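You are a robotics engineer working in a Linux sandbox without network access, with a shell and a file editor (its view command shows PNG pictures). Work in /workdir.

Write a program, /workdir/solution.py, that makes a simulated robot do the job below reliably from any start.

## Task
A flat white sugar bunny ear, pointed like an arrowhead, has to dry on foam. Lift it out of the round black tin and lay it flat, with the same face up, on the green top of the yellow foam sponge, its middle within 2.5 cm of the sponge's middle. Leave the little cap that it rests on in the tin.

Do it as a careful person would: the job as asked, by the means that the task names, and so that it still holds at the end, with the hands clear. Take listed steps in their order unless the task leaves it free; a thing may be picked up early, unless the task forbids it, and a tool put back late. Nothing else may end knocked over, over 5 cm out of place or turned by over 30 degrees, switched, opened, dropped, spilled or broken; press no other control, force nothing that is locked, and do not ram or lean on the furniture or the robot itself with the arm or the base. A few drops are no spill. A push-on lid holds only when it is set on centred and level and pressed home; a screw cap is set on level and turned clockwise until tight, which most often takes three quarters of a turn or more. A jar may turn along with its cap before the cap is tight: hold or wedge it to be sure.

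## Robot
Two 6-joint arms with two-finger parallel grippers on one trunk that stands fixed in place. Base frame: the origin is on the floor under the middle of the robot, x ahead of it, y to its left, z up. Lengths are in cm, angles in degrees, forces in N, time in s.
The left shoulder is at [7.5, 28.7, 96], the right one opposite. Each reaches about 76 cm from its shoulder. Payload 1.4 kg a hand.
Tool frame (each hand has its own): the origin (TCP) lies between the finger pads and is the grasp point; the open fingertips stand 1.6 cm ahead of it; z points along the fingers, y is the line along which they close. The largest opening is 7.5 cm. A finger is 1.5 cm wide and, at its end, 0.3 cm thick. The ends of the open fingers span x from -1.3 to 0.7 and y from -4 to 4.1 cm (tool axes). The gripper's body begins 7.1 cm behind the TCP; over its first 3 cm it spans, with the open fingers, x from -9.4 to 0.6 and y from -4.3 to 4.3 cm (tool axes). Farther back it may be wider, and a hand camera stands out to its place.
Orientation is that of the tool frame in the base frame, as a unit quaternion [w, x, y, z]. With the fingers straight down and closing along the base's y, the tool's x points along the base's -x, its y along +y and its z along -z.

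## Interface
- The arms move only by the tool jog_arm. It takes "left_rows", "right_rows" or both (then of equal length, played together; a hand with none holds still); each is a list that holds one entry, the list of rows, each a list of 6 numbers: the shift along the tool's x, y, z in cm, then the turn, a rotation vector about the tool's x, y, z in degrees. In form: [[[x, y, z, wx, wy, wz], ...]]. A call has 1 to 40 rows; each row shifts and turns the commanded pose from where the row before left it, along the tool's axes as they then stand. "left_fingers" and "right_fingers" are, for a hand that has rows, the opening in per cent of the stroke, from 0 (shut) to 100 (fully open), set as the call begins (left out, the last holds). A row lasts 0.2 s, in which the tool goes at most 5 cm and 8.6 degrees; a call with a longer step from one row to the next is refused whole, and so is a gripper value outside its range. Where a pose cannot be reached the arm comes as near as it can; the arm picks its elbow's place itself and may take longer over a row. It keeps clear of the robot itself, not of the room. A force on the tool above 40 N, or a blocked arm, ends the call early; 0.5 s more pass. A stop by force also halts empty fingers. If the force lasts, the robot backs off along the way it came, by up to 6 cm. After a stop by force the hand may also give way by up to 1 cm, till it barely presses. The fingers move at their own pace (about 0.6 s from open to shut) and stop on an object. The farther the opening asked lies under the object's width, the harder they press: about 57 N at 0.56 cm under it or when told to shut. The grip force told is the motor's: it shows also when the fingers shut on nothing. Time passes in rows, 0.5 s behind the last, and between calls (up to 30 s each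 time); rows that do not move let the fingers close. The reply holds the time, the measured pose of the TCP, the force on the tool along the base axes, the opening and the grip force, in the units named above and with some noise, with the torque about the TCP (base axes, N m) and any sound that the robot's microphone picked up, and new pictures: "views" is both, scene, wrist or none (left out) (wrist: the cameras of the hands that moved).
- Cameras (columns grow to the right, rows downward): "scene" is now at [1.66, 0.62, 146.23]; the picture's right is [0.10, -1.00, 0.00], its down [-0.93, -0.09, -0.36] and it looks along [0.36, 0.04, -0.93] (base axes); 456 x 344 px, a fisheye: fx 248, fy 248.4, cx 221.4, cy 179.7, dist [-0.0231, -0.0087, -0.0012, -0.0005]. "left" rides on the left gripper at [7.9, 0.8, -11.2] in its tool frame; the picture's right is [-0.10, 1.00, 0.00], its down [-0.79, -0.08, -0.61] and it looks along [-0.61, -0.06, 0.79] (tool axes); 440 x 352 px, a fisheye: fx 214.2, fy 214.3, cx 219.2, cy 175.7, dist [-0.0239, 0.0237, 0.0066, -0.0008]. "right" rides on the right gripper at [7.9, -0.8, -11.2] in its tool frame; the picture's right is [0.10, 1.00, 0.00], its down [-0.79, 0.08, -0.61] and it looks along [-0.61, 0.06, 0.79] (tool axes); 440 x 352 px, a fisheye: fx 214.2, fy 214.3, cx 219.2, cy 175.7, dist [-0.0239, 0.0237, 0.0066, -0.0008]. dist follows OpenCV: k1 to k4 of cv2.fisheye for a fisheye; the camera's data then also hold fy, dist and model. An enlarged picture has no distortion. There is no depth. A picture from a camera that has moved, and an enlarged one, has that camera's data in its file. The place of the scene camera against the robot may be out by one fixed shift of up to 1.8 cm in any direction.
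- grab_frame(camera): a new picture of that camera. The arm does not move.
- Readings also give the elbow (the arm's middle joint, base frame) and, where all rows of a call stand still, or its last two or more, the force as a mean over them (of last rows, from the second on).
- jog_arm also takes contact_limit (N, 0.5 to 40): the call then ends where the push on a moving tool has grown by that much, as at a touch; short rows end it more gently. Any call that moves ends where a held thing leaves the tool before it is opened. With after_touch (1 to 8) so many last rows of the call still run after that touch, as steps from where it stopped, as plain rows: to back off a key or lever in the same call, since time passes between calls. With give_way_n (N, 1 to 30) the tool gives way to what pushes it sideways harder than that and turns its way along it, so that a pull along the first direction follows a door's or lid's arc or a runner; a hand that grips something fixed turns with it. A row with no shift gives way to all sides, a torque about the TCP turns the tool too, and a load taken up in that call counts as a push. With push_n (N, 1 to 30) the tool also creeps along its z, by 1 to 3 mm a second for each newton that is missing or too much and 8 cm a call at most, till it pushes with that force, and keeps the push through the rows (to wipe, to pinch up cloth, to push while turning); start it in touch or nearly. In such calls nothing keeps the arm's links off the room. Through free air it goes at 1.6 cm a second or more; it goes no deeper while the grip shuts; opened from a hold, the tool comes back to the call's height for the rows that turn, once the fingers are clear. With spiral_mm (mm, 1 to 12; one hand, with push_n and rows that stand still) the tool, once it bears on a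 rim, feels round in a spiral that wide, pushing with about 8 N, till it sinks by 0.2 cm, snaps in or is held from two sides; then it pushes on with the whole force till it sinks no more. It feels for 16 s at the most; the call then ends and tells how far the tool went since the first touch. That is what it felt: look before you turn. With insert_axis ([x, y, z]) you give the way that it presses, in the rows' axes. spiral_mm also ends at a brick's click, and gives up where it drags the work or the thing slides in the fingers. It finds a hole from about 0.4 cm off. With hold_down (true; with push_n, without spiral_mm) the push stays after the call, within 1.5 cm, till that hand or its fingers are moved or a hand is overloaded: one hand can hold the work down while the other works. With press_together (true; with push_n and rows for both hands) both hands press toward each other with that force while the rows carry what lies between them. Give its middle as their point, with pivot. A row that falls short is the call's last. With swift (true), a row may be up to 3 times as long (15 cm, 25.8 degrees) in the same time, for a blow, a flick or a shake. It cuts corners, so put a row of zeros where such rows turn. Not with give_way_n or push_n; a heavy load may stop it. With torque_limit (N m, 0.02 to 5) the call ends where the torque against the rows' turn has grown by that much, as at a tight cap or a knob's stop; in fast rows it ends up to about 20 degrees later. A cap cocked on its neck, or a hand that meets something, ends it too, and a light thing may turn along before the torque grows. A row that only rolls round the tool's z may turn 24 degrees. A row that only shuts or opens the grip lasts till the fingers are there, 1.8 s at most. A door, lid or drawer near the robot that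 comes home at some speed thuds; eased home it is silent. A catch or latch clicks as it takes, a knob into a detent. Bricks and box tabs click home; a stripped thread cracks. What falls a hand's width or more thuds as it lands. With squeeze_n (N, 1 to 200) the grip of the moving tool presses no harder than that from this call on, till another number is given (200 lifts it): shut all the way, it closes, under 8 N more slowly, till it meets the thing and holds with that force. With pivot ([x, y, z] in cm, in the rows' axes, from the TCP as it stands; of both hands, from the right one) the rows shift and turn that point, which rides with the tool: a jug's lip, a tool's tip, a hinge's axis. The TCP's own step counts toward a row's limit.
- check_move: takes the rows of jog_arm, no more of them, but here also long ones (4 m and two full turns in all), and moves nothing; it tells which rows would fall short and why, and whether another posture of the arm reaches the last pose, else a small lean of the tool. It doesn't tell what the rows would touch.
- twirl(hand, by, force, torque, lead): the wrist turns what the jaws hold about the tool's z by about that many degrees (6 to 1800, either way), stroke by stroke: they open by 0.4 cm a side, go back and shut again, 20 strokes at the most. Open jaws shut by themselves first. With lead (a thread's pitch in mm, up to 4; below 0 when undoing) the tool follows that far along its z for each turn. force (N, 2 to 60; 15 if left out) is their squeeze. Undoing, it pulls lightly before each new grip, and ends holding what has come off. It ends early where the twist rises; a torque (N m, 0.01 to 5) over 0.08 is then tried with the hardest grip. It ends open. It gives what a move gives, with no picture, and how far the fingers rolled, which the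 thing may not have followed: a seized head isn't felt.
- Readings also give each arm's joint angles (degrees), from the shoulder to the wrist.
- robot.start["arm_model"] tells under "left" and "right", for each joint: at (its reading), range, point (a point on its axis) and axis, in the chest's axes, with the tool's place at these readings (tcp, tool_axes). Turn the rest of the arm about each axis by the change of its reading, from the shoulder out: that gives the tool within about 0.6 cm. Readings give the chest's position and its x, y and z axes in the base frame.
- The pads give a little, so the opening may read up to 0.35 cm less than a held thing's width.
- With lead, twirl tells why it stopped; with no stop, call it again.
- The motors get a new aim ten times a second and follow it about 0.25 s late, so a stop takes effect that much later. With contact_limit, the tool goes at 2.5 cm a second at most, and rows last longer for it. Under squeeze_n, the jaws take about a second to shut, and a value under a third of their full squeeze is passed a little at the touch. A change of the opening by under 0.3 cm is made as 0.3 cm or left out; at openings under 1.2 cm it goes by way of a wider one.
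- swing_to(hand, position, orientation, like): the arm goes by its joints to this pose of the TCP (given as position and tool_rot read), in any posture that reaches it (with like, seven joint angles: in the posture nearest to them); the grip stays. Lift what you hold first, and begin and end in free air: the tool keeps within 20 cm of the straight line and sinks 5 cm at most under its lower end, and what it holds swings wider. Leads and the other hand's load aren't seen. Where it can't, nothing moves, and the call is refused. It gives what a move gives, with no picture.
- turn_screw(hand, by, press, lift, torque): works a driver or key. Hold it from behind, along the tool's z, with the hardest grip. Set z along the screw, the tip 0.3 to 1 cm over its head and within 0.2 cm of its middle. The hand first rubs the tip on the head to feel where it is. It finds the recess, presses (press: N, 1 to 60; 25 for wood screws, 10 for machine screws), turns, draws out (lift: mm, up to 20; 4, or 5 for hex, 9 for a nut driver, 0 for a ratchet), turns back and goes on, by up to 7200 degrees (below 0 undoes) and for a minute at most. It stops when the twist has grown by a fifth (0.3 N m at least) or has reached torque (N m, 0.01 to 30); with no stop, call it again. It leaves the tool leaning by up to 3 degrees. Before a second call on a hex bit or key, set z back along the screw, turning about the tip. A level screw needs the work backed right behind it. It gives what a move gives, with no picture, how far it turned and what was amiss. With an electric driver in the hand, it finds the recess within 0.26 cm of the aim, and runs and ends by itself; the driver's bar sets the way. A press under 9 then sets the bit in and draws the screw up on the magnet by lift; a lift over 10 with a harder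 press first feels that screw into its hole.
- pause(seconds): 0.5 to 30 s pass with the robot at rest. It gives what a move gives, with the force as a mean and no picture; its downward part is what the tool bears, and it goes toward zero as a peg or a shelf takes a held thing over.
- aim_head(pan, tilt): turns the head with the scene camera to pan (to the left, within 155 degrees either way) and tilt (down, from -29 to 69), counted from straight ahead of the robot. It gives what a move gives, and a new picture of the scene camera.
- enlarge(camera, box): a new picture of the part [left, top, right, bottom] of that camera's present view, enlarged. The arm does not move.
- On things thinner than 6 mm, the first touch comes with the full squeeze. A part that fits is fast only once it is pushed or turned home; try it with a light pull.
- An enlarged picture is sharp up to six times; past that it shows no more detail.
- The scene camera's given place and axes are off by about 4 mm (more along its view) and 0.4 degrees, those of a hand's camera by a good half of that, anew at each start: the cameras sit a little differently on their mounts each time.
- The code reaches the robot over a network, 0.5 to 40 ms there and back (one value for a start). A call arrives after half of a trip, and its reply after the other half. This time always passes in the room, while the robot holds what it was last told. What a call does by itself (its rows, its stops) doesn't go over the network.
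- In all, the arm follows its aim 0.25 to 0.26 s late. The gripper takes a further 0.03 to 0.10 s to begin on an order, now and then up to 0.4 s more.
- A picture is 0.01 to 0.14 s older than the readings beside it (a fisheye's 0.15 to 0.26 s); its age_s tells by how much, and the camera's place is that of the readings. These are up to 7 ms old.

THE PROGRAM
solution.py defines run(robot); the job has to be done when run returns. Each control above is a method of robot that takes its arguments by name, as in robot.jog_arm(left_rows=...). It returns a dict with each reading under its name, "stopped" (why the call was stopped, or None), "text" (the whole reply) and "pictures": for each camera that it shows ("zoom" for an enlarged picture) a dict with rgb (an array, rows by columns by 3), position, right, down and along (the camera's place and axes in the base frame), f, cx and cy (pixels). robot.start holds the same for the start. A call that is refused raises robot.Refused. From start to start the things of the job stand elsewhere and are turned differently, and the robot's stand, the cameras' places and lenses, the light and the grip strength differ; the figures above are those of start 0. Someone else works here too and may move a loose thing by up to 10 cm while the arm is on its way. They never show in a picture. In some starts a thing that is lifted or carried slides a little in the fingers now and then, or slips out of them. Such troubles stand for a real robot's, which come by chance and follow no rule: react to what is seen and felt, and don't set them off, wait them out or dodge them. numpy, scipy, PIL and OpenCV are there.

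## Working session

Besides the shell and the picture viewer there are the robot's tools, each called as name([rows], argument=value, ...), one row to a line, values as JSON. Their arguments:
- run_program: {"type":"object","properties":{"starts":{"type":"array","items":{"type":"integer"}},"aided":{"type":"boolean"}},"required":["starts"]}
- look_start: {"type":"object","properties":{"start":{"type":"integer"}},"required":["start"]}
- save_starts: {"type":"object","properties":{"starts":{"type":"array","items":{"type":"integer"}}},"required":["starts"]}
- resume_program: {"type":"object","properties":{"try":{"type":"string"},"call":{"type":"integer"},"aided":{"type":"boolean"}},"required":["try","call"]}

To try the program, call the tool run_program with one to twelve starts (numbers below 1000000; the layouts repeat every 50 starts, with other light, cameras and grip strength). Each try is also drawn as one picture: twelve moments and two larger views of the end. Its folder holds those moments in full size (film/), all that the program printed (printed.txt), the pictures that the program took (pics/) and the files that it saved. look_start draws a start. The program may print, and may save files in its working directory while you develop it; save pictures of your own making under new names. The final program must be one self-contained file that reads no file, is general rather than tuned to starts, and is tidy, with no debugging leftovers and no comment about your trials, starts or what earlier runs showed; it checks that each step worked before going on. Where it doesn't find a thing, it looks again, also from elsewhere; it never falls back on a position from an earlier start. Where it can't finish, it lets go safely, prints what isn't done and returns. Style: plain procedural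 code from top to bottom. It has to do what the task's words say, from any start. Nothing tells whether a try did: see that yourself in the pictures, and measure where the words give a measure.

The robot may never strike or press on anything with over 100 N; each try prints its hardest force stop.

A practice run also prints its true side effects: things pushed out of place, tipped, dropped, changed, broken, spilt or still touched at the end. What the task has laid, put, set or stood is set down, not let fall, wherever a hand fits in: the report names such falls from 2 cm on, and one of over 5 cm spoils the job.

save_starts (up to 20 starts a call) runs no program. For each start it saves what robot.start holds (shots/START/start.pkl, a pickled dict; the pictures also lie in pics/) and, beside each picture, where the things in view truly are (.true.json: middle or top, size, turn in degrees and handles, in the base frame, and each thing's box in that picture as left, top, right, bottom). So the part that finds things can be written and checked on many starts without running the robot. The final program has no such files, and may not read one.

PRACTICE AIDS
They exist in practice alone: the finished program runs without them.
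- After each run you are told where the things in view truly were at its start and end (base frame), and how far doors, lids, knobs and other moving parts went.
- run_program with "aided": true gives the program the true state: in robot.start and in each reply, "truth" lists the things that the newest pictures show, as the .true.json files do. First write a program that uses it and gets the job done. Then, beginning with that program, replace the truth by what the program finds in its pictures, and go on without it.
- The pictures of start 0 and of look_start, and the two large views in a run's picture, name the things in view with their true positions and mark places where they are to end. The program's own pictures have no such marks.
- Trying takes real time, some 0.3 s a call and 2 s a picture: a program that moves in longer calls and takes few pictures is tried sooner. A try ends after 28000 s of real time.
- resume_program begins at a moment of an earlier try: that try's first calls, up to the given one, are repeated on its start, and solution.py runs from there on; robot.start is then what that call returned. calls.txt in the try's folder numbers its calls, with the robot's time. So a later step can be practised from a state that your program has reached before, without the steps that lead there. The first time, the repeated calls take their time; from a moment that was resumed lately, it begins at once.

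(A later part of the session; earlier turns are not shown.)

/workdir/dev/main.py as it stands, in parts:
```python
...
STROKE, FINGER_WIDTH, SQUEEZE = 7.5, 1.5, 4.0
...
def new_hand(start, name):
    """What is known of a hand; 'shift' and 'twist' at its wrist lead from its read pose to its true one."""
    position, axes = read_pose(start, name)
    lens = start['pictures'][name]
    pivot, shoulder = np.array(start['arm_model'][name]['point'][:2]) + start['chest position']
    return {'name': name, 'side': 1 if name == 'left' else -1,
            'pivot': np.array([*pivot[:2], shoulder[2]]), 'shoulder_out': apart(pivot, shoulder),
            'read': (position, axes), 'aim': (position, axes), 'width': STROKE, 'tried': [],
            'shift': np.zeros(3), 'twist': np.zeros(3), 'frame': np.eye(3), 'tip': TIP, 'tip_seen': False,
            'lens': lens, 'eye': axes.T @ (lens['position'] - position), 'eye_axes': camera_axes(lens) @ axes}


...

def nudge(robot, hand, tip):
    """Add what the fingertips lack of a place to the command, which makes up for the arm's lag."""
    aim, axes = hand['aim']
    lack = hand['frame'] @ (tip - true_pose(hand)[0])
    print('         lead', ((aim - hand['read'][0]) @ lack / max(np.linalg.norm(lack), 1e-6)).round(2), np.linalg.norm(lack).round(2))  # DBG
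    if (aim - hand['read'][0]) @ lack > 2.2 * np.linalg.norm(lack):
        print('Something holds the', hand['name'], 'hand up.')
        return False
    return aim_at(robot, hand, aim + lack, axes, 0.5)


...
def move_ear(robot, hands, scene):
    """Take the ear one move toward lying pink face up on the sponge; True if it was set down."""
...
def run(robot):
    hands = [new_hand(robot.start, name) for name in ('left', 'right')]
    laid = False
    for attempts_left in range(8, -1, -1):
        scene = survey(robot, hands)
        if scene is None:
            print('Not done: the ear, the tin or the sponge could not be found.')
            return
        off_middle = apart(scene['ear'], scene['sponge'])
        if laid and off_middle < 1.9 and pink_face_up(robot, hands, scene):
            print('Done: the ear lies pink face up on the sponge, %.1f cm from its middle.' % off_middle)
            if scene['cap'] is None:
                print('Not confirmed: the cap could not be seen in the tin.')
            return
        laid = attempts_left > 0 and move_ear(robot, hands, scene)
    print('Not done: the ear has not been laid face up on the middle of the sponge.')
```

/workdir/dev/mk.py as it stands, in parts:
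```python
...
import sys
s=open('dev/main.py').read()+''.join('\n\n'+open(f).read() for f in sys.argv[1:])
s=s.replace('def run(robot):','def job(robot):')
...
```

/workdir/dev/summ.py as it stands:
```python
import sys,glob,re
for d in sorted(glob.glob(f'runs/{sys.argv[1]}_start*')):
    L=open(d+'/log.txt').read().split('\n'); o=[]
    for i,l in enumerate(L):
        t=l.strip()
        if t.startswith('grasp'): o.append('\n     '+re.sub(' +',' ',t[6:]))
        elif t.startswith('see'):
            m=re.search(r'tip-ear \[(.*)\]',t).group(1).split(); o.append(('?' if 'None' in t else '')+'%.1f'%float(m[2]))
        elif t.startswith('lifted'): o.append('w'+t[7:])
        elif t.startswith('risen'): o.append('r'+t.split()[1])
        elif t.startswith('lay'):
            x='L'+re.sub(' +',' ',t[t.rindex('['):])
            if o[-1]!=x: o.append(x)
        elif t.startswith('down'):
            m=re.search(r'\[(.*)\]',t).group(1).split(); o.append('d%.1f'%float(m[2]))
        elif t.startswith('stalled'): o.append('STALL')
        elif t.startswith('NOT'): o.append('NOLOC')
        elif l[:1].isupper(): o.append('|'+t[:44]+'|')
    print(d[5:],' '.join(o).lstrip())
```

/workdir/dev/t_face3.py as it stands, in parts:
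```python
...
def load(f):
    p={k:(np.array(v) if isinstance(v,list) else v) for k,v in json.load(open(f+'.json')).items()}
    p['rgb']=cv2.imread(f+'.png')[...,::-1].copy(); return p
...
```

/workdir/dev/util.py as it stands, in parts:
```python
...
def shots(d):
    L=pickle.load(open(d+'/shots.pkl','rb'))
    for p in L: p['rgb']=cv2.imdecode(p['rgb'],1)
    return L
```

run_program(starts=[1614,1630,1631,1632,1633,1634,1635,1636,1637,1638,1639,1605])

```text
start 1614: the program ran to its end; ended at 154 s after 115 calls; force stops 0; side effects: none; picture: runs/068_start1614/film.png
truly, at the start (base frame, cm): sugar bunny ear middle [51.0, -7.6, 77.7], turned 0.0 degrees; sponge middle [52.4, 20.0, 77.6]; cake tin middle [51.0, -7.6, 79.7], turned -90.0 degrees; lid middle [51.0, -7.6, 76.9], turned -90.0 degrees; ramekin middle [67.5, -5.1, 78.3], turned -90.0 degrees
truly, at the end (base frame, cm): sugar bunny ear middle [52.2, 20.3, 79.4], turned 66.0 degrees; sponge middle [52.4, 20.0, 77.6]
truly, parts that move: golden syrup bottle flip lid turns from 0 (shut) to 150 (open) degrees: -0 at the start, -0 to -0 on the way, -0 at the end
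Dropped at 0.17 [50.92  2.71 85.83]
The ear is not where it was seen.
Done: the ear lies pink face up on the sponge, 0.4 cm from its middle.

start 1630: the program ran to its end; ended at 216 s after 168 calls; force stops 0; side effects: none; picture: runs/068_start1630/film.png
truly, at the start (base frame, cm): sugar bunny ear middle [51.0, -18.6, 77.7], turned 0.0 degrees; sponge middle [57.6, -1.2, 77.6]; cake tin middle [51.0, -18.6, 79.7], turned -90.0 degrees; ramekin middle [67.5, -16.1, 78.3], turned -90.0 degrees
truly, at the end (base frame, cm): sugar bunny ear middle [58.1, -1.2, 79.4], turned -102.0 degrees; sponge middle [57.6, -1.2, 77.6]; cake tin middle [50.9, -17.9, 79.7], turned -89.0 degrees; lid middle [50.6, -17.9, 76.9], turned -90.0 degrees
truly, parts that move: golden syrup bottle flip lid turns from 0 (shut) to 150 (open) degrees: -0 at the start, -0 to -0 on the way, -0 at the end
Dropped at 0.53 [55.23 -7.46 84.94]
The fingers did not close on the ear alone.
The fingers did not close on the ear alone.
Done: the ear lies pink face up on the sponge, 0.8 cm from its middle.

start 1631: the program ran to its end; ended at 159 s after 128 calls; force stops 0; side effects: none; picture: runs/068_start1631/film.png
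truly, at the start (base frame, cm): sugar bunny ear middle [51.0, -16.4, 77.7], turned 0.0 degrees; sponge middle [59.8, 14.2, 77.6]; cake tin middle [51.0, -16.4, 79.7], turned -90.0 degrees; lid middle [51.0, -16.4, 76.9], turned -90.0 degrees
truly, at the end (base frame, cm): sugar bunny ear middle [59.4, 14.5, 79.4], turned 13.0 degrees; sponge middle [59.7, 14.5, 77.6]
truly, parts that move: golden syrup bottle flip lid turns from 0 (shut) to 150 (open) degrees: -0 at the start, -0 to -0 on the way, -0 at the end
Dropped at 0.32 [54.73 -2.29 86.88]
The left hand stopped early: stopped in row 5 (left hand): the held thing left the tool; the commanded pose is now the measured one
The fingers did not close on the ear alone.
Done: the ear lies pink face up on the sponge, 0.1 cm from its middle.

start 1632: the program ran to its end; ended at 220 s after 176 calls; force stops 0; side effects: none; picture: runs/068_start1632/film.png
truly, at the start (base frame, cm): sugar bunny ear middle [51.0, -15.8, 77.7], turned 0.0 degrees; sponge middle [58.2, 17.9, 77.6]; cake tin middle [51.0, -15.8, 79.7], turned -90.0 degrees; lid middle [51.0, -15.8, 76.9], turned -90.0 degrees
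truly, at the end (base frame, cm): sugar bunny ear middle [58.2, 17.8, 79.4], turned -13.0 degrees; sponge middle [58.2, 17.9, 77.6]
truly, parts that move: golden syrup bottle flip lid turns from 0 (shut) to 150 (open) degrees: -0 at the start, -0 to -0 on the way, -0 at the end
The ear is not where it was seen.
Dropped at 0.43 [53.89  4.16 87.27]
The fingers did not close on the ear alone.
The fingers did not close on the ear alone.
Done: the ear lies pink face up on the sponge, 0.4 cm from its middle.

start 1633: the program ran to its end; ended at 163 s after 130 calls; force stops 0; side effects: none; picture: runs/068_start1633/film.png
truly, at the start (base frame, cm): sugar bunny ear middle [51.0, -3.7, 77.7], turned 0.0 degrees; sponge middle [59.3, 28.2, 77.6]; cake tin middle [51.0, -3.7, 79.7], turned -90.0 degrees; lid middle [51.0, -3.7, 76.9], turned -90.0 degrees; tub lid middle [71.5, 19.8, 76.4], turned -90.0 degrees
truly, at the end (base frame, cm): sugar bunny ear middle [59.0, 28.0, 79.4], turned -2.0 degrees; sponge middle [59.3, 28.2, 77.6]
truly, parts that move: golden syrup bottle flip lid turns from 0 (shut) to 150 (open) degrees: -0 at the start, -0 to -0 on the way, -0 at the end
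Dropped at 0.72 [57.48 23.96 87.03]
The left hand stopped early: stopped in row 6 (left hand): the held thing left the tool; the commanded pose is now the measured one
Done: the ear lies pink face up on the sponge, 0.1 cm from its middle.

start 1634: the program ran to its end; ended at 154 s after 127 calls; force stops 0; side effects: none; picture: runs/068_start1634/film.png
truly, at the start (base frame, cm): sugar bunny ear middle [48.2, -17.0, 77.7], turned 0.0 degrees; sponge middle [55.2, 6.7, 77.6]; cake tin middle [48.2, -17.0, 79.7], turned -90.0 degrees; lid middle [48.2, -17.0, 76.9], turned -90.0 degrees
truly, at the end (base frame, cm): sugar bunny ear middle [55.6, 6.4, 79.4], turned -24.0 degrees; sponge middle [55.2, 6.7, 77.6]; cake tin middle [48.2, -17.0, 79.7], turned -90.0 degrees; lid middle [47.7, -17.0, 76.9], turned -91.0 degrees
truly, parts that move: golden syrup bottle flip lid turns from 0 (shut) to 150 (open) degrees: -0 at the start, -0 to -0 on the way, -0 at the end
Dropped at 0.46 [52.02 -0.93 87.47]
The fingers did not close on the ear alone.
Done: the ear lies pink face up on the sponge, 0.7 cm from its middle.

start 1635: the program ran to its end; ended at 122 s after 92 calls; force stops 0; side effects: none; picture: runs/068_start1635/film.png
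truly, at the start (base frame, cm): sugar bunny ear middle [42.9, -12.0, 77.7], turned 0.0 degrees; sponge middle [38.0, 22.0, 77.6]; cake tin middle [42.9, -12.0, 79.7], turned -90.0 degrees; lid middle [42.9, -12.0, 76.9], turned -90.0 degrees; tub lid middle [63.4, 11.5, 76.4], turned -90.0 degrees; ramekin middle [59.4, -9.5, 78.3], turned -90.0 degrees
truly, at the end (base frame, cm): sugar bunny ear middle [38.2, 21.9, 79.4], turned -94.0 degrees; sponge middle [38.0, 22.0, 77.6]; cake tin middle [42.9, -12.0, 79.7], turned -90.0 degrees
truly, parts that move: golden syrup bottle flip lid turns from 0 (shut) to 150 (open) degrees: -0 at the start, -0 to -0 on the way, -0 at the end
Dropped at 0.36 [39.96  4.54 87.05]
Done: the ear lies pink face up on the sponge, 0.3 cm from its middle.

start 1636: the program ran to its end; ended at 163 s after 111 calls; force stops 0; side effects: none; picture: runs/068_start1636/film.png
truly, at the start (base frame, cm): sugar bunny ear middle [51.0, -7.1, 77.7], turned 0.0 degrees; sponge middle [44.5, 24.9, 77.6]; cake tin middle [51.0, -7.1, 79.7], turned -90.0 degrees
truly, at the end (base frame, cm): sugar bunny ear middle [44.7, 25.3, 79.4], turned 138.0 degrees; sponge middle [44.5, 24.9, 77.6]
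truly, parts that move: golden syrup bottle flip lid turns from 0 (shut) to 150 (open) degrees: -0 at the start, -0 to -0 on the way, -0 at the end; turntable platter turns from 0 (shut) to 360 (open) degrees: 0 at the start, 0 to 0 on the way, 0 at the end
Dropped at 0.72 [44.81 19.59 86.59]
Done: the ear lies pink face up on the sponge, 0.7 cm from its middle.

start 1637: the program ran to its end; ended at 122 s after 92 calls; force stops 0; side effects: none; picture: runs/068_start1637/film.png
truly, at the start (base frame, cm): sugar bunny ear middle [52.5, -12.0, 77.7], turned 0.0 degrees; sponge middle [46.2, 15.1, 77.6]; cake tin middle [52.5, -12.0, 79.7], turned -90.0 degrees; lid middle [52.5, -12.0, 76.9], turned -90.0 degrees
truly, at the end (base frame, cm): sugar bunny ear middle [45.4, 15.1, 79.4], turned -19.0 degrees; sponge middle [46.1, 15.2, 77.6]
truly, parts that move: golden syrup bottle flip lid turns from 0 (shut) to 150 (open) degrees: -0 at the start, -0 to -0 on the way, -0 at the end
Dropped at 0.72 [47.24 11.45 86.26]
Done: the ear lies pink face up on the sponge, 0.5 cm from its middle.

start 1638: the program ran to its end; ended at 426 s after 314 calls; force stops 0; side effects: none; picture: runs/068_start1638/film.png
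truly, at the start (base frame, cm): sugar bunny ear middle [46.0, -9.4, 77.7], turned 0.0 degrees; sponge middle [47.6, 12.1, 77.6]; cake tin middle [46.0, -9.4, 79.7], turned -90.0 degrees; lid middle [46.0, -9.4, 76.9], turned -90.0 degrees; tub lid middle [66.5, 14.1, 76.4], turned -90.0 degrees
truly, at the end (base frame, cm): sugar bunny ear middle [47.4, 12.0, 79.4], turned 125.0 degrees; sponge middle [47.5, 12.0, 77.6]
truly, parts that move: golden syrup bottle flip lid turns from 0 (shut) to 150 (open) degrees: -0 at the start, -0 to -0 on the way, -0 at the end; turntable platter turns from 0 (shut) to 360 (open) degrees: 0 at the start, 0 to 0 on the way, 0 at the end
The right hand stopped early: stopped in row 8 (right hand): the held thing left the tool; the commanded pose is now the measured one
Dropped at 0.5 [47.91  4.86 87.45]
Done: the ear lies pink face up on the sponge, 0.1 cm from its middle.

start 1639: the program ran to its end; ended at 162 s after 112 calls; force stops 0; side effects: none; picture: runs/068_start1639/film.png
truly, at the start (base frame, cm): sugar bunny ear middle [51.0, -21.3, 77.7], turned 0.0 degrees; sponge middle [58.9, 10.7, 77.6]; cake tin middle [51.0, -21.3, 79.7], turned -90.0 degrees; lid middle [51.0, -21.3, 76.9], turned -90.0 degrees
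truly, at the end (base frame, cm): sugar bunny ear middle [58.5, 10.7, 79.4], turned 144.0 degrees; sponge middle [58.7, 10.5, 77.6]; cake tin middle [51.0, -21.3, 79.7], turned -90.0 degrees; lid middle [50.5, -21.3, 76.9], turned -91.0 degrees
truly, parts that move: golden syrup bottle flip lid turns from 0 (shut) to 150 (open) degrees: -0 at the start, -0 to -0 on the way, -0 at the end; turntable platter turns from 0 (shut) to 360 (open) degrees: 0 at the start, 0 to 0 on the way, 0 at the end
Dropped at 0.57 [58.02  0.69 87.3 ]
Done: the ear lies pink face up on the sponge, 0.1 cm from its middle.

start 1605: the program ran to its end; ended at 458 s after 306 calls; force stops 0; side effects: cake tin was pushed out of place; ear was dropped, not set down; picture: runs/068_start1605/film.png
truly, at the start (base frame, cm): sugar bunny ear middle [55.5, -12.0, 77.7], turned 0.0 degrees; sponge middle [50.3, 22.9, 77.6]; cake tin middle [55.5, -12.0, 79.7], turned -90.0 degrees
truly, at the end (base frame, cm): sugar bunny ear middle [50.8, 1.5, 76.6], turned 40.0 degrees; sponge middle [50.3, 22.9, 77.6]
truly, parts that move: golden syrup bottle flip lid turns from 0 (shut) to 150 (open) degrees: -0 at the start, -0 to -0 on the way, -0 at the end
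Dropped at 0.2 [53.5  -1.63 85.98]
The fingers did not close on the ear alone.
Something holds the right hand up.
Something holds the right hand up.
Something holds the right hand up.
Something holds the right hand up.
Something holds the right hand up.
The fingers did not close on the ear alone.
Not done: the ear has not been laid face up on the middle of the sponge.
```

```bash
cd /workdir; python dev/summ.py 068 | sed -n '/1605/,/1614/p' | cut -c1-330; grep "scene tin" runs/068_start1605/log.txt; grep -n -B7 "Something holds" runs/068_start1605/log.txt | cut -c1-170 | head -50; echo; grep -n -m1 -B12 -A8 "not where" runs/068_start1632/log.txt | cut -c1-170
```

```text
068_start1605 right 5.09 [90. 25. -5.] slack 3.4 1.0 -0.1 -0.7 -0.8 w3.39 r3.39 |Dropped at 0.2 [53.5  -1.63 85.98]| 
     right 92.78 [66. 40. 0.] slack 1.3 1.2 ?1.1 ?0.8 ?0.3 ?0.3 ?0.2 ?0.2 ?0.1 |The fingers did not close on the ear alone.| 
     right 119.03 [45. 45. 0.] slack 4.9 |Something holds the right hand up.| 
     right 101.74 [246. -5. 0.] slack 0.7 |Something holds the right hand up.| NOLOC 
     right 174.3 [45. 45. 0.] slack 5.8 |Something holds the right hand up.| 
     right 89.3 [246. -10. 0.] slack 0.7 |Something holds the right hand up.| 
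     right 155.28 [246. -10. 0.] slack 0.7 |Something holds the right hand up.| NOLOC 
     right 69.23 [66. 45. 0.] slack 1.6 1.3 ?0.9 0.9 0.9 0.8 ?0.1 ?0.1 ?0.1 ?0.1 |The fingers did not close on the ear alone.| |Not done: the ear has not been laid face up |
068_start1614 left 3.51 [270. 25. 10.] slack 2.2 0.4 0.5 0.1 -0.5 -0.6 w3.35 r3.35 |Dropped at 0.17 [50.92  2.71 85.83]| 
   scene tin [ 55.88 -11.96  83.5 ] sponge [50.51 22.54 79.2   1.67] ear [ 56.12 -11.96  77.5    6.25   0.     0.  ] False
   scene tin [ 56.   -12.08  83.5 ] sponge [50.65 22.46 79.2   1.66] ear None None
   scene tin [ 55.88 -11.84  83.5 ] sponge [50.51 22.65 79.2   1.66] ear None None
   scene tin [ 56.12 -12.44  83.5 ] sponge [50.77 22.23 79.2   1.66] ear None None
   scene tin [ 53.84 -11.    83.5 ] sponge [50.55 22.54 79.2   1.66] ear None None
   scene tin [ 53.72 -10.88  83.5 ] sponge [50.5  22.65 79.2   1.67] ear None None
   scene tin [ 53.96 -11.36  83.5 ] sponge [50.76 22.25 79.2   1.66] ear None None
   scene tin [ 53.36 -10.64  83.5 ] sponge [50.52 22.54 79.2   1.67] ear None None
   scene tin [ 53.36 -10.52  83.5 ] sponge [50.5  22.66 79.2   1.67] ear None None
   scene tin [ 53.6  -10.88  83.5 ] sponge [50.78 22.24 79.2   1.66] ear None None
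   scene tin [ 53.36 -10.64  83.5 ] sponge [50.53 22.54 79.2   1.66] ear None None
   scene tin [ 53.36 -10.52  83.5 ] sponge [50.5  22.65 79.2   1.67] ear None None
   scene tin [ 53.6  -10.88  83.5 ] sponge [50.76 22.23 79.2   1.66] ear None None
   scene tin [ 53.12 -10.16  83.5 ] sponge [50.55 22.54 79.2   1.66] ear None None
   scene tin [ 53.   -10.04  83.5 ] sponge [50.51 22.65 79.2   1.66] ear None None
   scene tin [ 53.24 -10.52  83.5 ] sponge [50.78 22.18 79.2   1.66] ear None None
   scene tin [53.   -9.68 83.5 ] sponge [50.57 22.54 79.2   1.67] ear None None
   scene tin [53.   -9.56 83.5 ] sponge [50.48 22.65 79.2   1.66] ear None None
   scene tin [ 53.24 -10.04  83.5 ] sponge [50.77 22.24 79.2   1.66] ear None None
   scene tin [53.  -9.2 83.5] sponge [50.56 22.53 79.2   1.66] ear None None
   scene tin [53.   -9.08 83.5 ] sponge [50.51 22.7  79.2   1.67] ear None None
   scene tin [53.24 -9.56 83.5 ] sponge [50.77 22.25 79.2   1.66] ear None None
   scene tin [53.24 -6.8  83.5 ] sponge [50.58 22.54 79.2   1.66] ear None None
   scene tin [53.12 -6.68 83.5 ] sponge [50.49 22.66 79.2   1.66] ear None None
   scene tin [53.36 -7.16 83.5 ] sponge [50.77 22.25 79.2   1.66] ear None None
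118-      arrived [ 0.38 -0.11  0.75]
119-   approach 88.0 [50.09 -4.07 76.46  7.27  0.   -0.01] 1.0
120-      pink 0.25 False
121-      arrived [0.34 0.05 0.63]
122-   approach 82.4 [49.99 -3.98 76.37  7.27  0.   -0.  ] 1.0
123-      pink 0.249 False
124-      arrived [0.94 0.53 3.02]
125:Something holds the right hand up.
--
148-      pink 0.24 False
149-   grasp right 101.74 [246.  -5.   0.] slack 0.7
150-      arrived [0.09 0.08 0.26]
151-   approach 88.0 None 0
152-      arrived [-0.21 -0.12  1.41]
153-   approach 82.4 None 0
154-      arrived [-1.1  -0.62  4.26]
155:Something holds the right hand up.
--
180-      arrived [ 0.09 -0.05 -0.44]
181-   approach 88.0 [50.1  -3.5  76.33  7.21  0.    0.  ] 1.0
182-      pink 0.252 False
183-      arrived [0.29 0.11 0.7 ]
184-   approach 82.4 [50.11 -3.47 76.36  7.21  0.    0.01] 1.0
185-      pink 0.253 False
186-      arrived [0.91 0.67 3.22]
187:Something holds the right hand up.
--
210-      pink 0.248 False
211-   grasp right 89.3 [246. -10.   0.] slack 0.7
212-      arrived [ 0.2  -0.02  0.2 ]
213-   approach 88.0 None 0
214-      arrived [0.05 0.03 1.32]
215-   approach 82.4 None 0
216-      arrived [-0.34  0.28  4.19]
217:Something holds the right hand up.
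--
240-      pink 0.241 False
241-   grasp right 155.28 [246. -10.   0.] slack 0.7
242-      arrived [0.12 0.13 0.36]
243-   approach 88.0 None 0
244-      arrived [-0.02  0.    1.34]
245-   approach 82.4 None 0
246-      arrived [-0.3   0.45  4.22]
247:Something holds the right hand up.

2-      parked True [ 0.   -0.01  0.01]
3-      tin score 0.56 0.21
4-      ear scores [1.   1.   0.28 1.   0.93 0.  ]
5-      pink 0.148 False
6-   scene tin [ 50.36 -14.6   83.5 ] sponge [58.2  19.54 79.2   1.09] ear [ 50.76 -14.42  77.5    6.27   0.     0.  ] True
7-      located left 242 [-0.96  2.46  0.94] [ 0.43 -1.44  2.08] tip [ 26.17  48.72 100.85]
8-      located right 242 [-1.16  1.18 -0.24] [-1.64  0.67  2.46] tip [ 25.97 -44.06  99.74]
9-   plan [58.2  19.54 79.2   1.09] [18.68  5.94]
10-      tips right 0 68 [ 0.26 -0.06  1.93]
11-      arrived [-0.04 -0.08  0.37]
12-      located right 107 [-0.34  0.39  0.43] [0.02 0.28 2.61] tip [ 51.86 -16.25  89.93]
13-   approach 89.0 None 0
14:The ear is not where it was seen.
15-      parked True [ 0.11 -0.04  0.1 ]
16-      parked True [-0.1   0.    0.43]
17-      tin score 0.56 0.2
18-      ear scores [1.   1.   0.4  0.97 0.99 0.  ]
19-      pink 0.147 False
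20-   scene tin [ 50.36 -14.6   83.5 ] sponge [58.12 19.59 79.2   1.1 ] ear [ 50.71 -14.36  77.5    6.29   0.     0.  ] True
21-      located left 314 [-1.08  2.5   0.89] [ 0.39 -1.5   1.81] tip [26.75 46.   99.82]
22-      located right 238 [-1.1   1.25 -0.21] [-1.62  0.72  2.46] tip [ 26.55 -44.65  98.98]
```

View /workdir/runs/068_start1605/film.png

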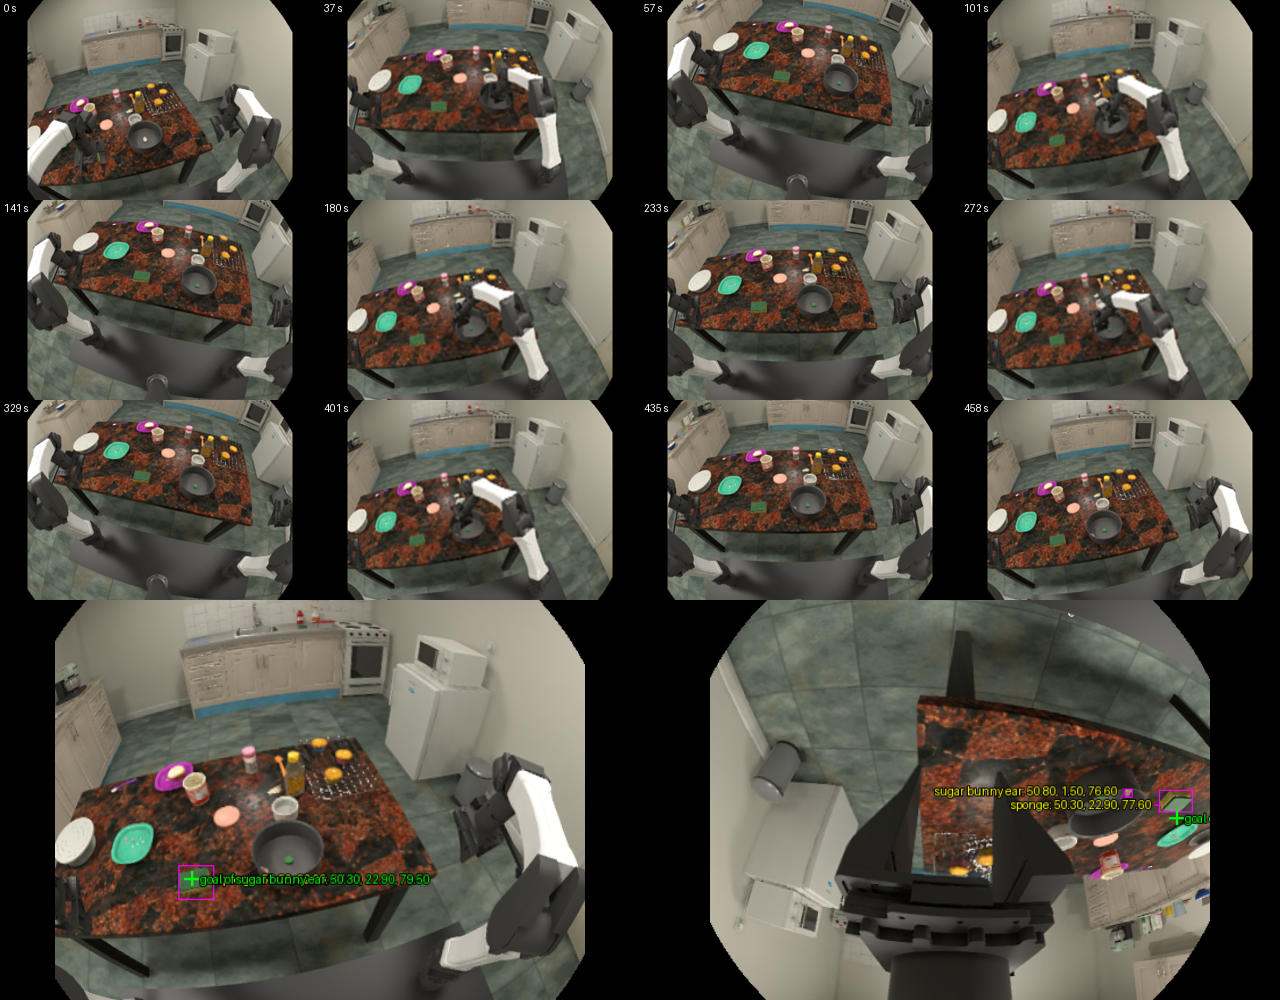

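```bash
cd /workdir; for f in $(grep -l "Something holds" runs/*/printed.txt); do echo "$f $(grep -c 'Something holds' $f) $(tail -1 $f | cut -c1-30)"; done; python - <<'E'
import pickle,cv2,numpy as np
S=pickle.load(open('runs/068_start1632/shots.pkl','rb'))
im=[cv2.imdecode(s['rgb'],1)[...,::-1] for s in S[2:5]]
print([s['line'] for s in S[:6]])
cv2.imwrite('dev/a.png',np.hstack([cv2.resize(i,(440,440)) for i in im]))
E
sed -n 22,36p runs/068_start1632/log.txt | cut -c1-150
```

```text
runs/058_start615/printed.txt 1 Not done: the ear, the tin or 
runs/058_start827/printed.txt 1 Done: the ear lies pink face u
runs/058_start910/printed.txt 1 Not done: the ear has not been
runs/059_start1001/printed.txt 2 Done: the ear lies pink face u
runs/059_start1005/printed.txt 3 Done: the ear lies pink face u
runs/059_start1008/printed.txt 1 Not done: the ear, the tin or 
runs/059_start1026/printed.txt 3 Done: the ear lies pink face u
runs/068_start1605/printed.txt 5 Not done: the ear has not been
[9, 9, 12, 25, 29, 32]
      located right 238 [-1.1   1.25 -0.21] [-1.62  0.72  2.46] tip [ 26.55 -44.65  98.98]
   plan [58.12 19.59 79.2   1.1 ] [18.85  6.39]
      arrived [-0.04 -0.15  0.33]
      located right 171 [0.2  1.36 0.54] [-0.81  0.68  2.06] tip [ 48.05 -15.51  90.06]
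   approach 89.0 [ 50.74 -14.23  77.89   6.26  -0.    -0.03] 0.96
      pink 0.086 True
   grasp right 5.5 [270.  20.   0.] slack 2.4
      arrived [ 0.1  -0.18  0.45]
   approach 88.0 [ 50.7  -14.31  77.5    6.26  -0.    -0.03] 0.96
      pink 0.091 True
      arrived [-0.04 -0.22  0.46]
   approach 83.5 [ 50.72 -14.37  77.43   6.28   0.    -0.06] 0.99
      pink 0.134 True
      arrived [ 0.35 -0.05  0.8 ]
   approach 80.5 [ 50.76 -14.38  77.46   6.28   0.01  -0.07] 1.0
```

View /workdir/dev/a.png

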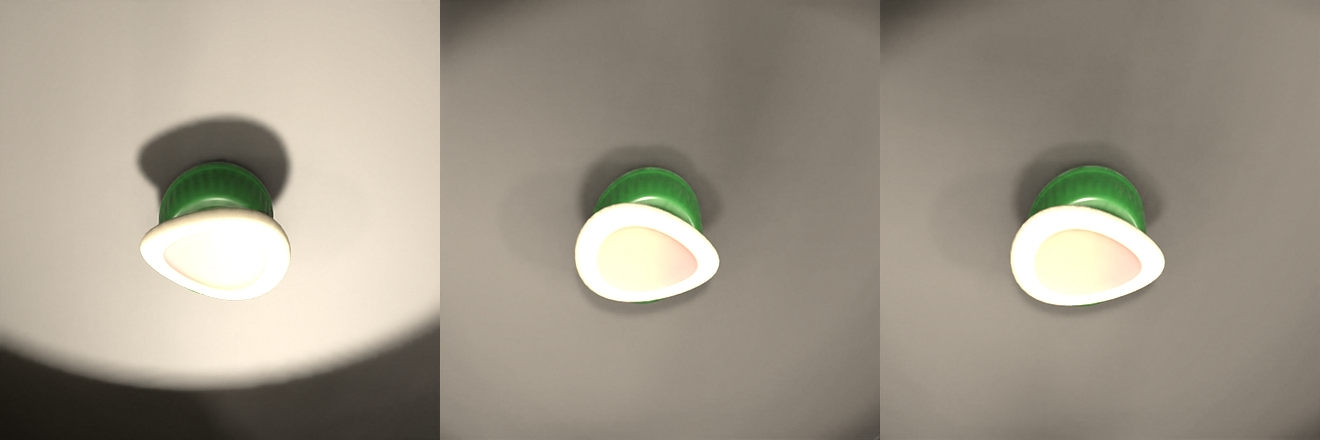

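```bash
cd /workdir; python - <<'E'
s=open('dev/main.py').read()
s=s.replace("'width': STROKE, 'tried': [],","'width': STROKE, 'tried': [], 'bumps': 0,")
s=s.replace('''def nudge(robot, hand, tip):''','''def note_bump(hand):
    print('Something holds the', hand['name'], 'hand up.')
    hand['bumps'] += 1


def nudge(robot, hand, tip):''')
a='''        print('Something holds the', hand['name'], 'hand up.')
        return False'''
assert s.count(a)==1
s=s.replace(a,'''        note_bump(hand)
        return False''')
a='''            print('Something holds the', hand['name'], 'hand up.')
            return None'''
assert s.count(a)==1
s=s.replace(a,'''            note_bump(hand)
            return None''')
a='''        laid = attempts_left > 0 and move_ear(robot, hands, scene)
'''
assert s.count(a)==1
s=s.replace(a,'''        if attempts_left == 0 or sum(hand['bumps'] for hand in hands) > 3:     # going on would shove things about
            break
        laid = move_ear(robot, hands, scene)
''')
s=s.replace('''        if attempts_left == 0 or sum(hand['bumps'] for hand in hands) > 3:     # going on would shove things about
''','''        if attempts_left == 0 or sum(hand['bumps'] for hand in hands) > 3:    # more bumps would shove things about
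''')
open('dev/main.py','w').write(s)
E
grep -v '# DBG' dev/main.py > solution.py; cp dev/main.py dev/main_v11.py; awk 'length>120' solution.py; python -c "import solution"; python -m pyflakes solution.py 2>&1 | head; diff dev/final_v9.py solution.py; rm -rf __pycache__
```

```text
python3.13: No module named pyflakes
170,171c170,171
< def inset_edges(pic, pink, lines):
<     """Where each line across the inset's outline turns from pink to white, and whether it does."""
---
> def inset_edges(pic, pink, lines, tint):
>     """Where each line across the inset's outline turns from pink to white (no pinker than tint), and if it does."""
177c177
<     return step, (inner - outer > 0.05) & (outer < 0.27) & (green[:, 24:32].mean(1) > green[:, 9:17].mean(1))
---
>     return step, (inner - outer > 0.05) & (outer < tint) & (green[:, 24:32].mean(1) > green[:, 9:17].mean(1))
189a190
>     tint = 0.38 if leeway is HELD else 0.27     # held on edge, the ear's white border looks warmer
198c199
<         steps, found = rim_edges(image, lines) if shape is EAR_RIM else inset_edges(pic, image, lines)
---
>         steps, found = rim_edges(image, lines) if shape is EAR_RIM else inset_edges(pic, image, lines, tint)
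219c220
<         masks = ((image > least) & lit for least in (0.2, 0.15, 0.25, 0.11, 0.3, 0.08))
---
>         masks = ((image > least) & lit for least in (0.2, 0.15, 0.25, 0.11, 0.3, 0.08, 0.36))
333c334
<             'read': (position, axes), 'aim': (position, axes), 'width': STROKE, 'tried': [],
---
>             'read': (position, axes), 'aim': (position, axes), 'width': STROKE, 'tried': [], 'bumps': 0,
511a513,517
> def note_bump(hand):
>     print('Something holds the', hand['name'], 'hand up.')
>     hand['bumps'] += 1
> 
> 
517c523
<         print('Something holds the', hand['name'], 'hand up.')
---
>         note_bump(hand)
806c812
<             print('Something holds the', hand['name'], 'hand up.')
---
>             note_bump(hand)
928a935,948
> def sponge_as_seen(pic, sponge):
>     """The sponge's pose from a hand's picture: the known one if the picture fits it, None if it shows none."""
>     if pic is None or pic['position'][2] < SPONGE_TOP_Z + 6:
>         return None
>     top = to_sponge(map_grid(SPONGE_TOP_Z).reshape(-1, 3), sponge) < 0.01
>     if np.mean(greenness([pic], SPONGE_TOP_Z).ravel()[top] > 0.12) > 0.8:
>         return sponge
>     seen = find_sponge([pic])
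>     if seen is None or apart(seen, sponge) > 12:
>         return None
>     slant = apart(pic['position'], seen) / (pic['position'][2] - SPONGE_TOP_Z)
>     return seen if apart(seen, sponge) > 1 + 0.7 * slant else sponge    # a grazing view is less sure
> 
> 
930,937c950,952
<     """Check the sponge's place from above it, or else with the head; True if the hand has to come again."""
<     pic = locate_hand(robot, hand, scene)
<     sponge = None if pic is None or pic['position'][2] < SPONGE_TOP_Z + 6 else find_sponge([pic])
<     moved = np.inf if sponge is None else apart(sponge, scene['sponge'])
<     if (2.5 if low else 1.2) < moved < 12:
<         scene['sponge'][:] = sponge
<         return True
<     if moved >= 12 and not low and not scene.get('looked again'):
---
>     """Check the sponge's place from the hand, or else with the head; True if the hand has to come again."""
>     sponge = sponge_as_seen(locate_hand(robot, hand, scene), scene['sponge'])
>     if sponge is None and not low and not scene.get('looked again'):
944c959,962
<     return False
---
>     if sponge is None or sponge is scene['sponge']:
>         return False
>     scene['sponge'][:] = sponge
>     return True
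961a980,993
> def way_down(hand, hover, axes, scene):
>     """A bare place beside the sponge from which the hand can cross to hover on its level, or else hover itself.
> 
>     An ear that slips while it is over the sponge then has only a short way to fall."""
>     start = true_pose(hand)[0]
>     places = [np.r_[spot[:2], hover[2]] for spot in scene['bare']
>               if 7 < apart(spot, hover) < 13 and apart(spot, start) < apart(hover, start) + 1]
>     for place in sorted(places, key=lambda place: apart(place, start) + 1.5 * apart(place, hover)):
>         path = [above(hand, place, axes, CARRY_Z), *np.linspace(place, hover, 4, endpoint=False)]
>         if all(clearance(tip, axes, scene) > 2 and slack(hand, tip, axes) > 1 for tip in path):
>             return place
>     return hover
> 
> 
973,974c1005,1011
<         there = (move if low else travel)(
<             robot, hand, above(hand, goal, axes, goal[2] + 2.5 if low else CARRY_Z), axes, 2.5)
---
>         hover = above(hand, goal, axes, goal[2] + 2.5)
>         if not low:
>             beside = way_down(hand, hover, axes, scene) if spot is scene['sponge'] else hover
>             there = travel(robot, hand, above(hand, beside, axes, CARRY_Z), axes, 2.5)
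>         else:
>             there = apart(beside, hover) < 3 or move(robot, hand, beside, axes, 2.5)
>             there = there and move(robot, hand, hover, axes, 2.0)
1053c1090,1092
<         laid = attempts_left > 0 and move_ear(robot, hands, scene)
---
>         if attempts_left == 0 or sum(hand['bumps'] for hand in hands) > 3:    # more bumps would shove things about
>             break
>         laid = move_ear(robot, hands, scene)
```

run_program(starts=[1700,1701,1704,1705,1708,1713,1716,1720,1724,1726,1729,1736], aided=false)

```text
start 1700: the program ran to its end; ended at 69 s after 50 calls; force stops 0; side effects: none; picture: runs/069_start1700/film.png
truly, at the start (base frame, cm): sugar bunny ear middle [51.0, -15.0, 77.7], turned 0.0 degrees; sponge middle [48.7, 18.1, 77.6]; cake tin middle [51.0, -15.0, 79.7], turned -90.0 degrees; lid middle [51.0, -15.0, 76.9], turned -90.0 degrees
truly, at the end (base frame, cm): sugar bunny ear middle [48.6, 18.1, 79.4], turned -33.0 degrees; sponge middle [48.7, 18.1, 77.6]
truly, parts that move: golden syrup bottle flip lid turns from 0 (shut) to 150 (open) degrees: -0 at the start, -0 to -0 on the way, -0 at the end
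Done: the ear lies pink face up on the sponge, 0.2 cm from its middle.

start 1701: the program ran to its end; ended at 71 s after 51 calls; force stops 0; side effects: none; picture: runs/069_start1701/film.png
truly, at the start (base frame, cm): sugar bunny ear middle [46.0, -14.2, 77.7], turned 0.0 degrees; sponge middle [47.8, 19.2, 77.6]; cake tin middle [46.0, -14.2, 79.7], turned -90.0 degrees; lid middle [46.0, -14.2, 76.9], turned -90.0 degrees
truly, at the end (base frame, cm): sugar bunny ear middle [47.7, 19.1, 79.4], turned -41.0 degrees; sponge middle [47.7, 19.0, 77.6]; cake tin middle [46.0, -14.2, 79.7], turned -90.0 degrees; lid middle [45.5, -14.3, 76.9], turned -91.0 degrees
truly, parts that move: golden syrup bottle flip lid turns from 0 (shut) to 150 (open) degrees: -0 at the start, -0 to -0 on the way, -0 at the end
Done: the ear lies pink face up on the sponge, 0.2 cm from its middle.

start 1704: the program ran to its end; ended at 68 s after 50 calls; force stops 0; side effects: none; picture: runs/069_start1704/film.png
truly, at the start (base frame, cm): sugar bunny ear middle [56.0, -16.9, 77.7], turned 0.0 degrees; sponge middle [58.5, 0.0, 77.6]; cake tin middle [56.0, -16.9, 79.7], turned -90.0 degrees
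truly, at the end (base frame, cm): sugar bunny ear middle [58.2, -0.1, 79.4], turned -59.0 degrees; sponge middle [58.5, 0.0, 77.6]
truly, parts that move: golden syrup bottle flip lid turns from 0 (shut) to 150 (open) degrees: -0 at the start, -0 to -0 on the way, -0 at the end
Done: the ear lies pink face up on the sponge, 0.1 cm from its middle.

start 1705: the program ran to its end; ended at 65 s after 49 calls; force stops 0; side effects: none; picture: runs/069_start1705/film.png
truly, at the start (base frame, cm): sugar bunny ear middle [55.5, -12.0, 77.7], turned 0.0 degrees; sponge middle [50.3, 22.9, 77.6]; cake tin middle [55.5, -12.0, 79.7], turned -90.0 degrees
truly, at the end (base frame, cm): sugar bunny ear middle [49.9, 22.8, 79.4], turned -37.0 degrees; sponge middle [50.3, 22.9, 77.6]
truly, parts that move: golden syrup bottle flip lid turns from 0 (shut) to 150 (open) degrees: -0 at the start, -0 to -0 on the way, -0 at the end
Done: the ear lies pink face up on the sponge, 0.1 cm from its middle.

start 1708: the program ran to its end; ended at 73 s after 58 calls; force stops 0; side effects: none; picture: runs/069_start1708/film.png
truly, at the start (base frame, cm): sugar bunny ear middle [51.0, -2.5, 77.7], turned 0.0 degrees; sponge middle [53.5, 23.0, 77.6]; cake tin middle [51.0, -2.5, 79.7], turned -90.0 degrees; lid middle [51.0, -2.5, 76.9], turned -90.0 degrees; tub lid middle [71.5, 21.0, 76.4], turned -90.0 degrees
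truly, at the end (base frame, cm): sugar bunny ear middle [53.7, 22.9, 79.4], turned 83.0 degrees; sponge middle [53.5, 23.0, 77.6]
truly, parts that move: golden syrup bottle flip lid turns from 0 (shut) to 150 (open) degrees: -0 at the start, -0 to -0 on the way, -0 at the end
Done: the ear lies pink face up on the sponge, 0.4 cm from its middle.

start 1713: the program ran to its end; ended at 68 s after 50 calls; force stops 0; side effects: none; picture: runs/069_start1713/film.png
truly, at the start (base frame, cm): sugar bunny ear middle [51.0, -12.5, 77.7], turned 0.0 degrees; sponge middle [53.7, 3.6, 77.6]; cake tin middle [51.0, -12.5, 79.7], turned -90.0 degrees
truly, at the end (base frame, cm): sugar bunny ear middle [53.8, 3.6, 79.4], turned -51.0 degrees; sponge middle [53.7, 3.6, 77.6]
truly, parts that move: golden syrup bottle flip lid turns from 0 (shut) to 150 (open) degrees: -0 at the start, -0 to -0 on the way, -0 at the end
Done: the ear lies pink face up on the sponge, 0.3 cm from its middle.

start 1716: the program ran to its end; ended at 73 s after 52 calls; force stops 0; side effects: none; picture: runs/069_start1716/film.png
truly, at the start (base frame, cm): sugar bunny ear middle [46.0, -15.7, 77.7], turned 0.0 degrees; sponge middle [38.4, 2.1, 77.6]; cake tin middle [46.0, -15.7, 79.7], turned -90.0 degrees; lid middle [46.0, -15.7, 76.9], turned -90.0 degrees; ramekin middle [62.5, -13.2, 78.3], turned -90.0 degrees; golden syrup bottle flip lid middle [73.0, -18.7, 93.1], turned to -0.0 degrees (shut 0.0, open 150.0)
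truly, at the end (base frame, cm): sugar bunny ear middle [38.6, 2.2, 79.4], turned -46.0 degrees; sponge middle [38.4, 2.1, 77.6]; cake tin middle [46.0, -15.7, 79.7], turned -90.0 degrees; lid middle [45.5, -15.8, 76.9], turned -92.0 degrees
truly, parts that move: golden syrup bottle flip lid turns from 0 (shut) to 150 (open) degrees: -0 at the start, -0 to -0 on the way, -0 at the end
Done: the ear lies pink face up on the sponge, 0.3 cm from its middle.

start 1720: the program ran to its end; ended at 66 s after 50 calls; force stops 0; side effects: none; picture: runs/069_start1720/film.png
truly, at the start (base frame, cm): sugar bunny ear middle [56.0, -17.3, 77.7], turned 0.0 degrees; sponge middle [54.7, 14.7, 77.6]
truly, at the end (base frame, cm): sugar bunny ear middle [54.4, 14.7, 79.4], turned -44.0 degrees; sponge middle [54.7, 14.7, 77.6]
truly, parts that move: golden syrup bottle flip lid turns from 0 (shut) to 150 (open) degrees: -0 at the start, -0 to -0 on the way, -0 at the end
Done: the ear lies pink face up on the sponge, 0.2 cm from its middle.

start 1724: the program ran to its end; ended at 69 s after 52 calls; force stops 0; side effects: none; picture: runs/069_start1724/film.png
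truly, at the start (base frame, cm): sugar bunny ear middle [51.0, -7.1, 77.7], turned 0.0 degrees; sponge middle [52.4, 13.2, 77.6]; cake tin middle [51.0, -7.1, 79.7], turned -90.0 degrees
truly, at the end (base frame, cm): sugar bunny ear middle [52.4, 13.4, 79.4], turned -61.0 degrees; sponge middle [52.3, 13.1, 77.6]
truly, parts that move: golden syrup bottle flip lid turns from 0 (shut) to 150 (open) degrees: -0 at the start, -0 to -0 on the way, -0 at the end
Done: the ear lies pink face up on the sponge, 0.4 cm from its middle.

start 1726: the program ran to its end; ended at 73 s after 54 calls; force stops 0; side effects: none; picture: runs/069_start1726/film.png
truly, at the start (base frame, cm): sugar bunny ear middle [56.0, -8.8, 77.7], turned 0.0 degrees; sponge middle [60.7, 9.9, 77.6]; cake tin middle [56.0, -8.8, 79.7], turned -90.0 degrees
truly, at the end (base frame, cm): sugar bunny ear middle [60.5, 9.8, 79.4], turned -60.0 degrees; sponge middle [60.6, 9.9, 77.6]
truly, parts that move: golden syrup bottle flip lid turns from 0 (shut) to 150 (open) degrees: -0 at the start, -0 to -0 on the way, -0 at the end
Done: the ear lies pink face up on the sponge, 0.2 cm from its middle.

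start 1729: the program ran to its end; ended at 71 s after 52 calls; force stops 0; side effects: none; picture: runs/069_start1729/film.png
truly, at the start (base frame, cm): sugar bunny ear middle [43.0, -12.0, 77.7], turned 0.0 degrees; sponge middle [40.9, 11.0, 77.6]; cake tin middle [43.0, -12.0, 79.7], turned -90.0 degrees; lid middle [43.0, -12.0, 76.9], turned -90.0 degrees; ramekin middle [59.5, -9.5, 78.3], turned -90.0 degrees; golden syrup bottle flip lid middle [70.0, -15.0, 93.1], turned to -0.0 degrees (shut 0.0, open 150.0); tub lid middle [63.5, 11.5, 76.4], turned -90.0 degrees; golden syrup bottle middle [70.0, -15.0, 84.3], turned -70.0 degrees
truly, at the end (base frame, cm): sugar bunny ear middle [41.1, 11.4, 79.4], turned -39.0 degrees; sponge middle [40.9, 11.0, 77.6]; cake tin middle [43.0, -12.0, 79.7], turned -90.0 degrees
truly, parts that move: golden syrup bottle flip lid turns from 0 (shut) to 150 (open) degrees: -0 at the start, -0 to -0 on the way, -0 at the end
Done: the ear lies pink face up on the sponge, 0.6 cm from its middle.

start 1736: the program ran to its end; ended at 73 s after 57 calls; force stops 0; side effects: none; picture: runs/069_start1736/film.png
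truly, at the start (base frame, cm): sugar bunny ear middle [51.0, -7.1, 77.7], turned 0.0 degrees; sponge middle [44.5, 24.9, 77.6]; cake tin middle [51.0, -7.1, 79.7], turned -90.0 degrees; lid middle [51.0, -7.1, 76.9], turned -90.0 degrees
truly, at the end (base frame, cm): sugar bunny ear middle [44.4, 24.8, 79.4], turned 84.0 degrees; sponge middle [44.5, 24.9, 77.6]
truly, parts that move: golden syrup bottle flip lid turns from 0 (shut) to 150 (open) degrees: -0 at the start, -0 to -0 on the way, -0 at the end
Done: the ear lies pink face up on the sponge, 0.1 cm from its middle.
```

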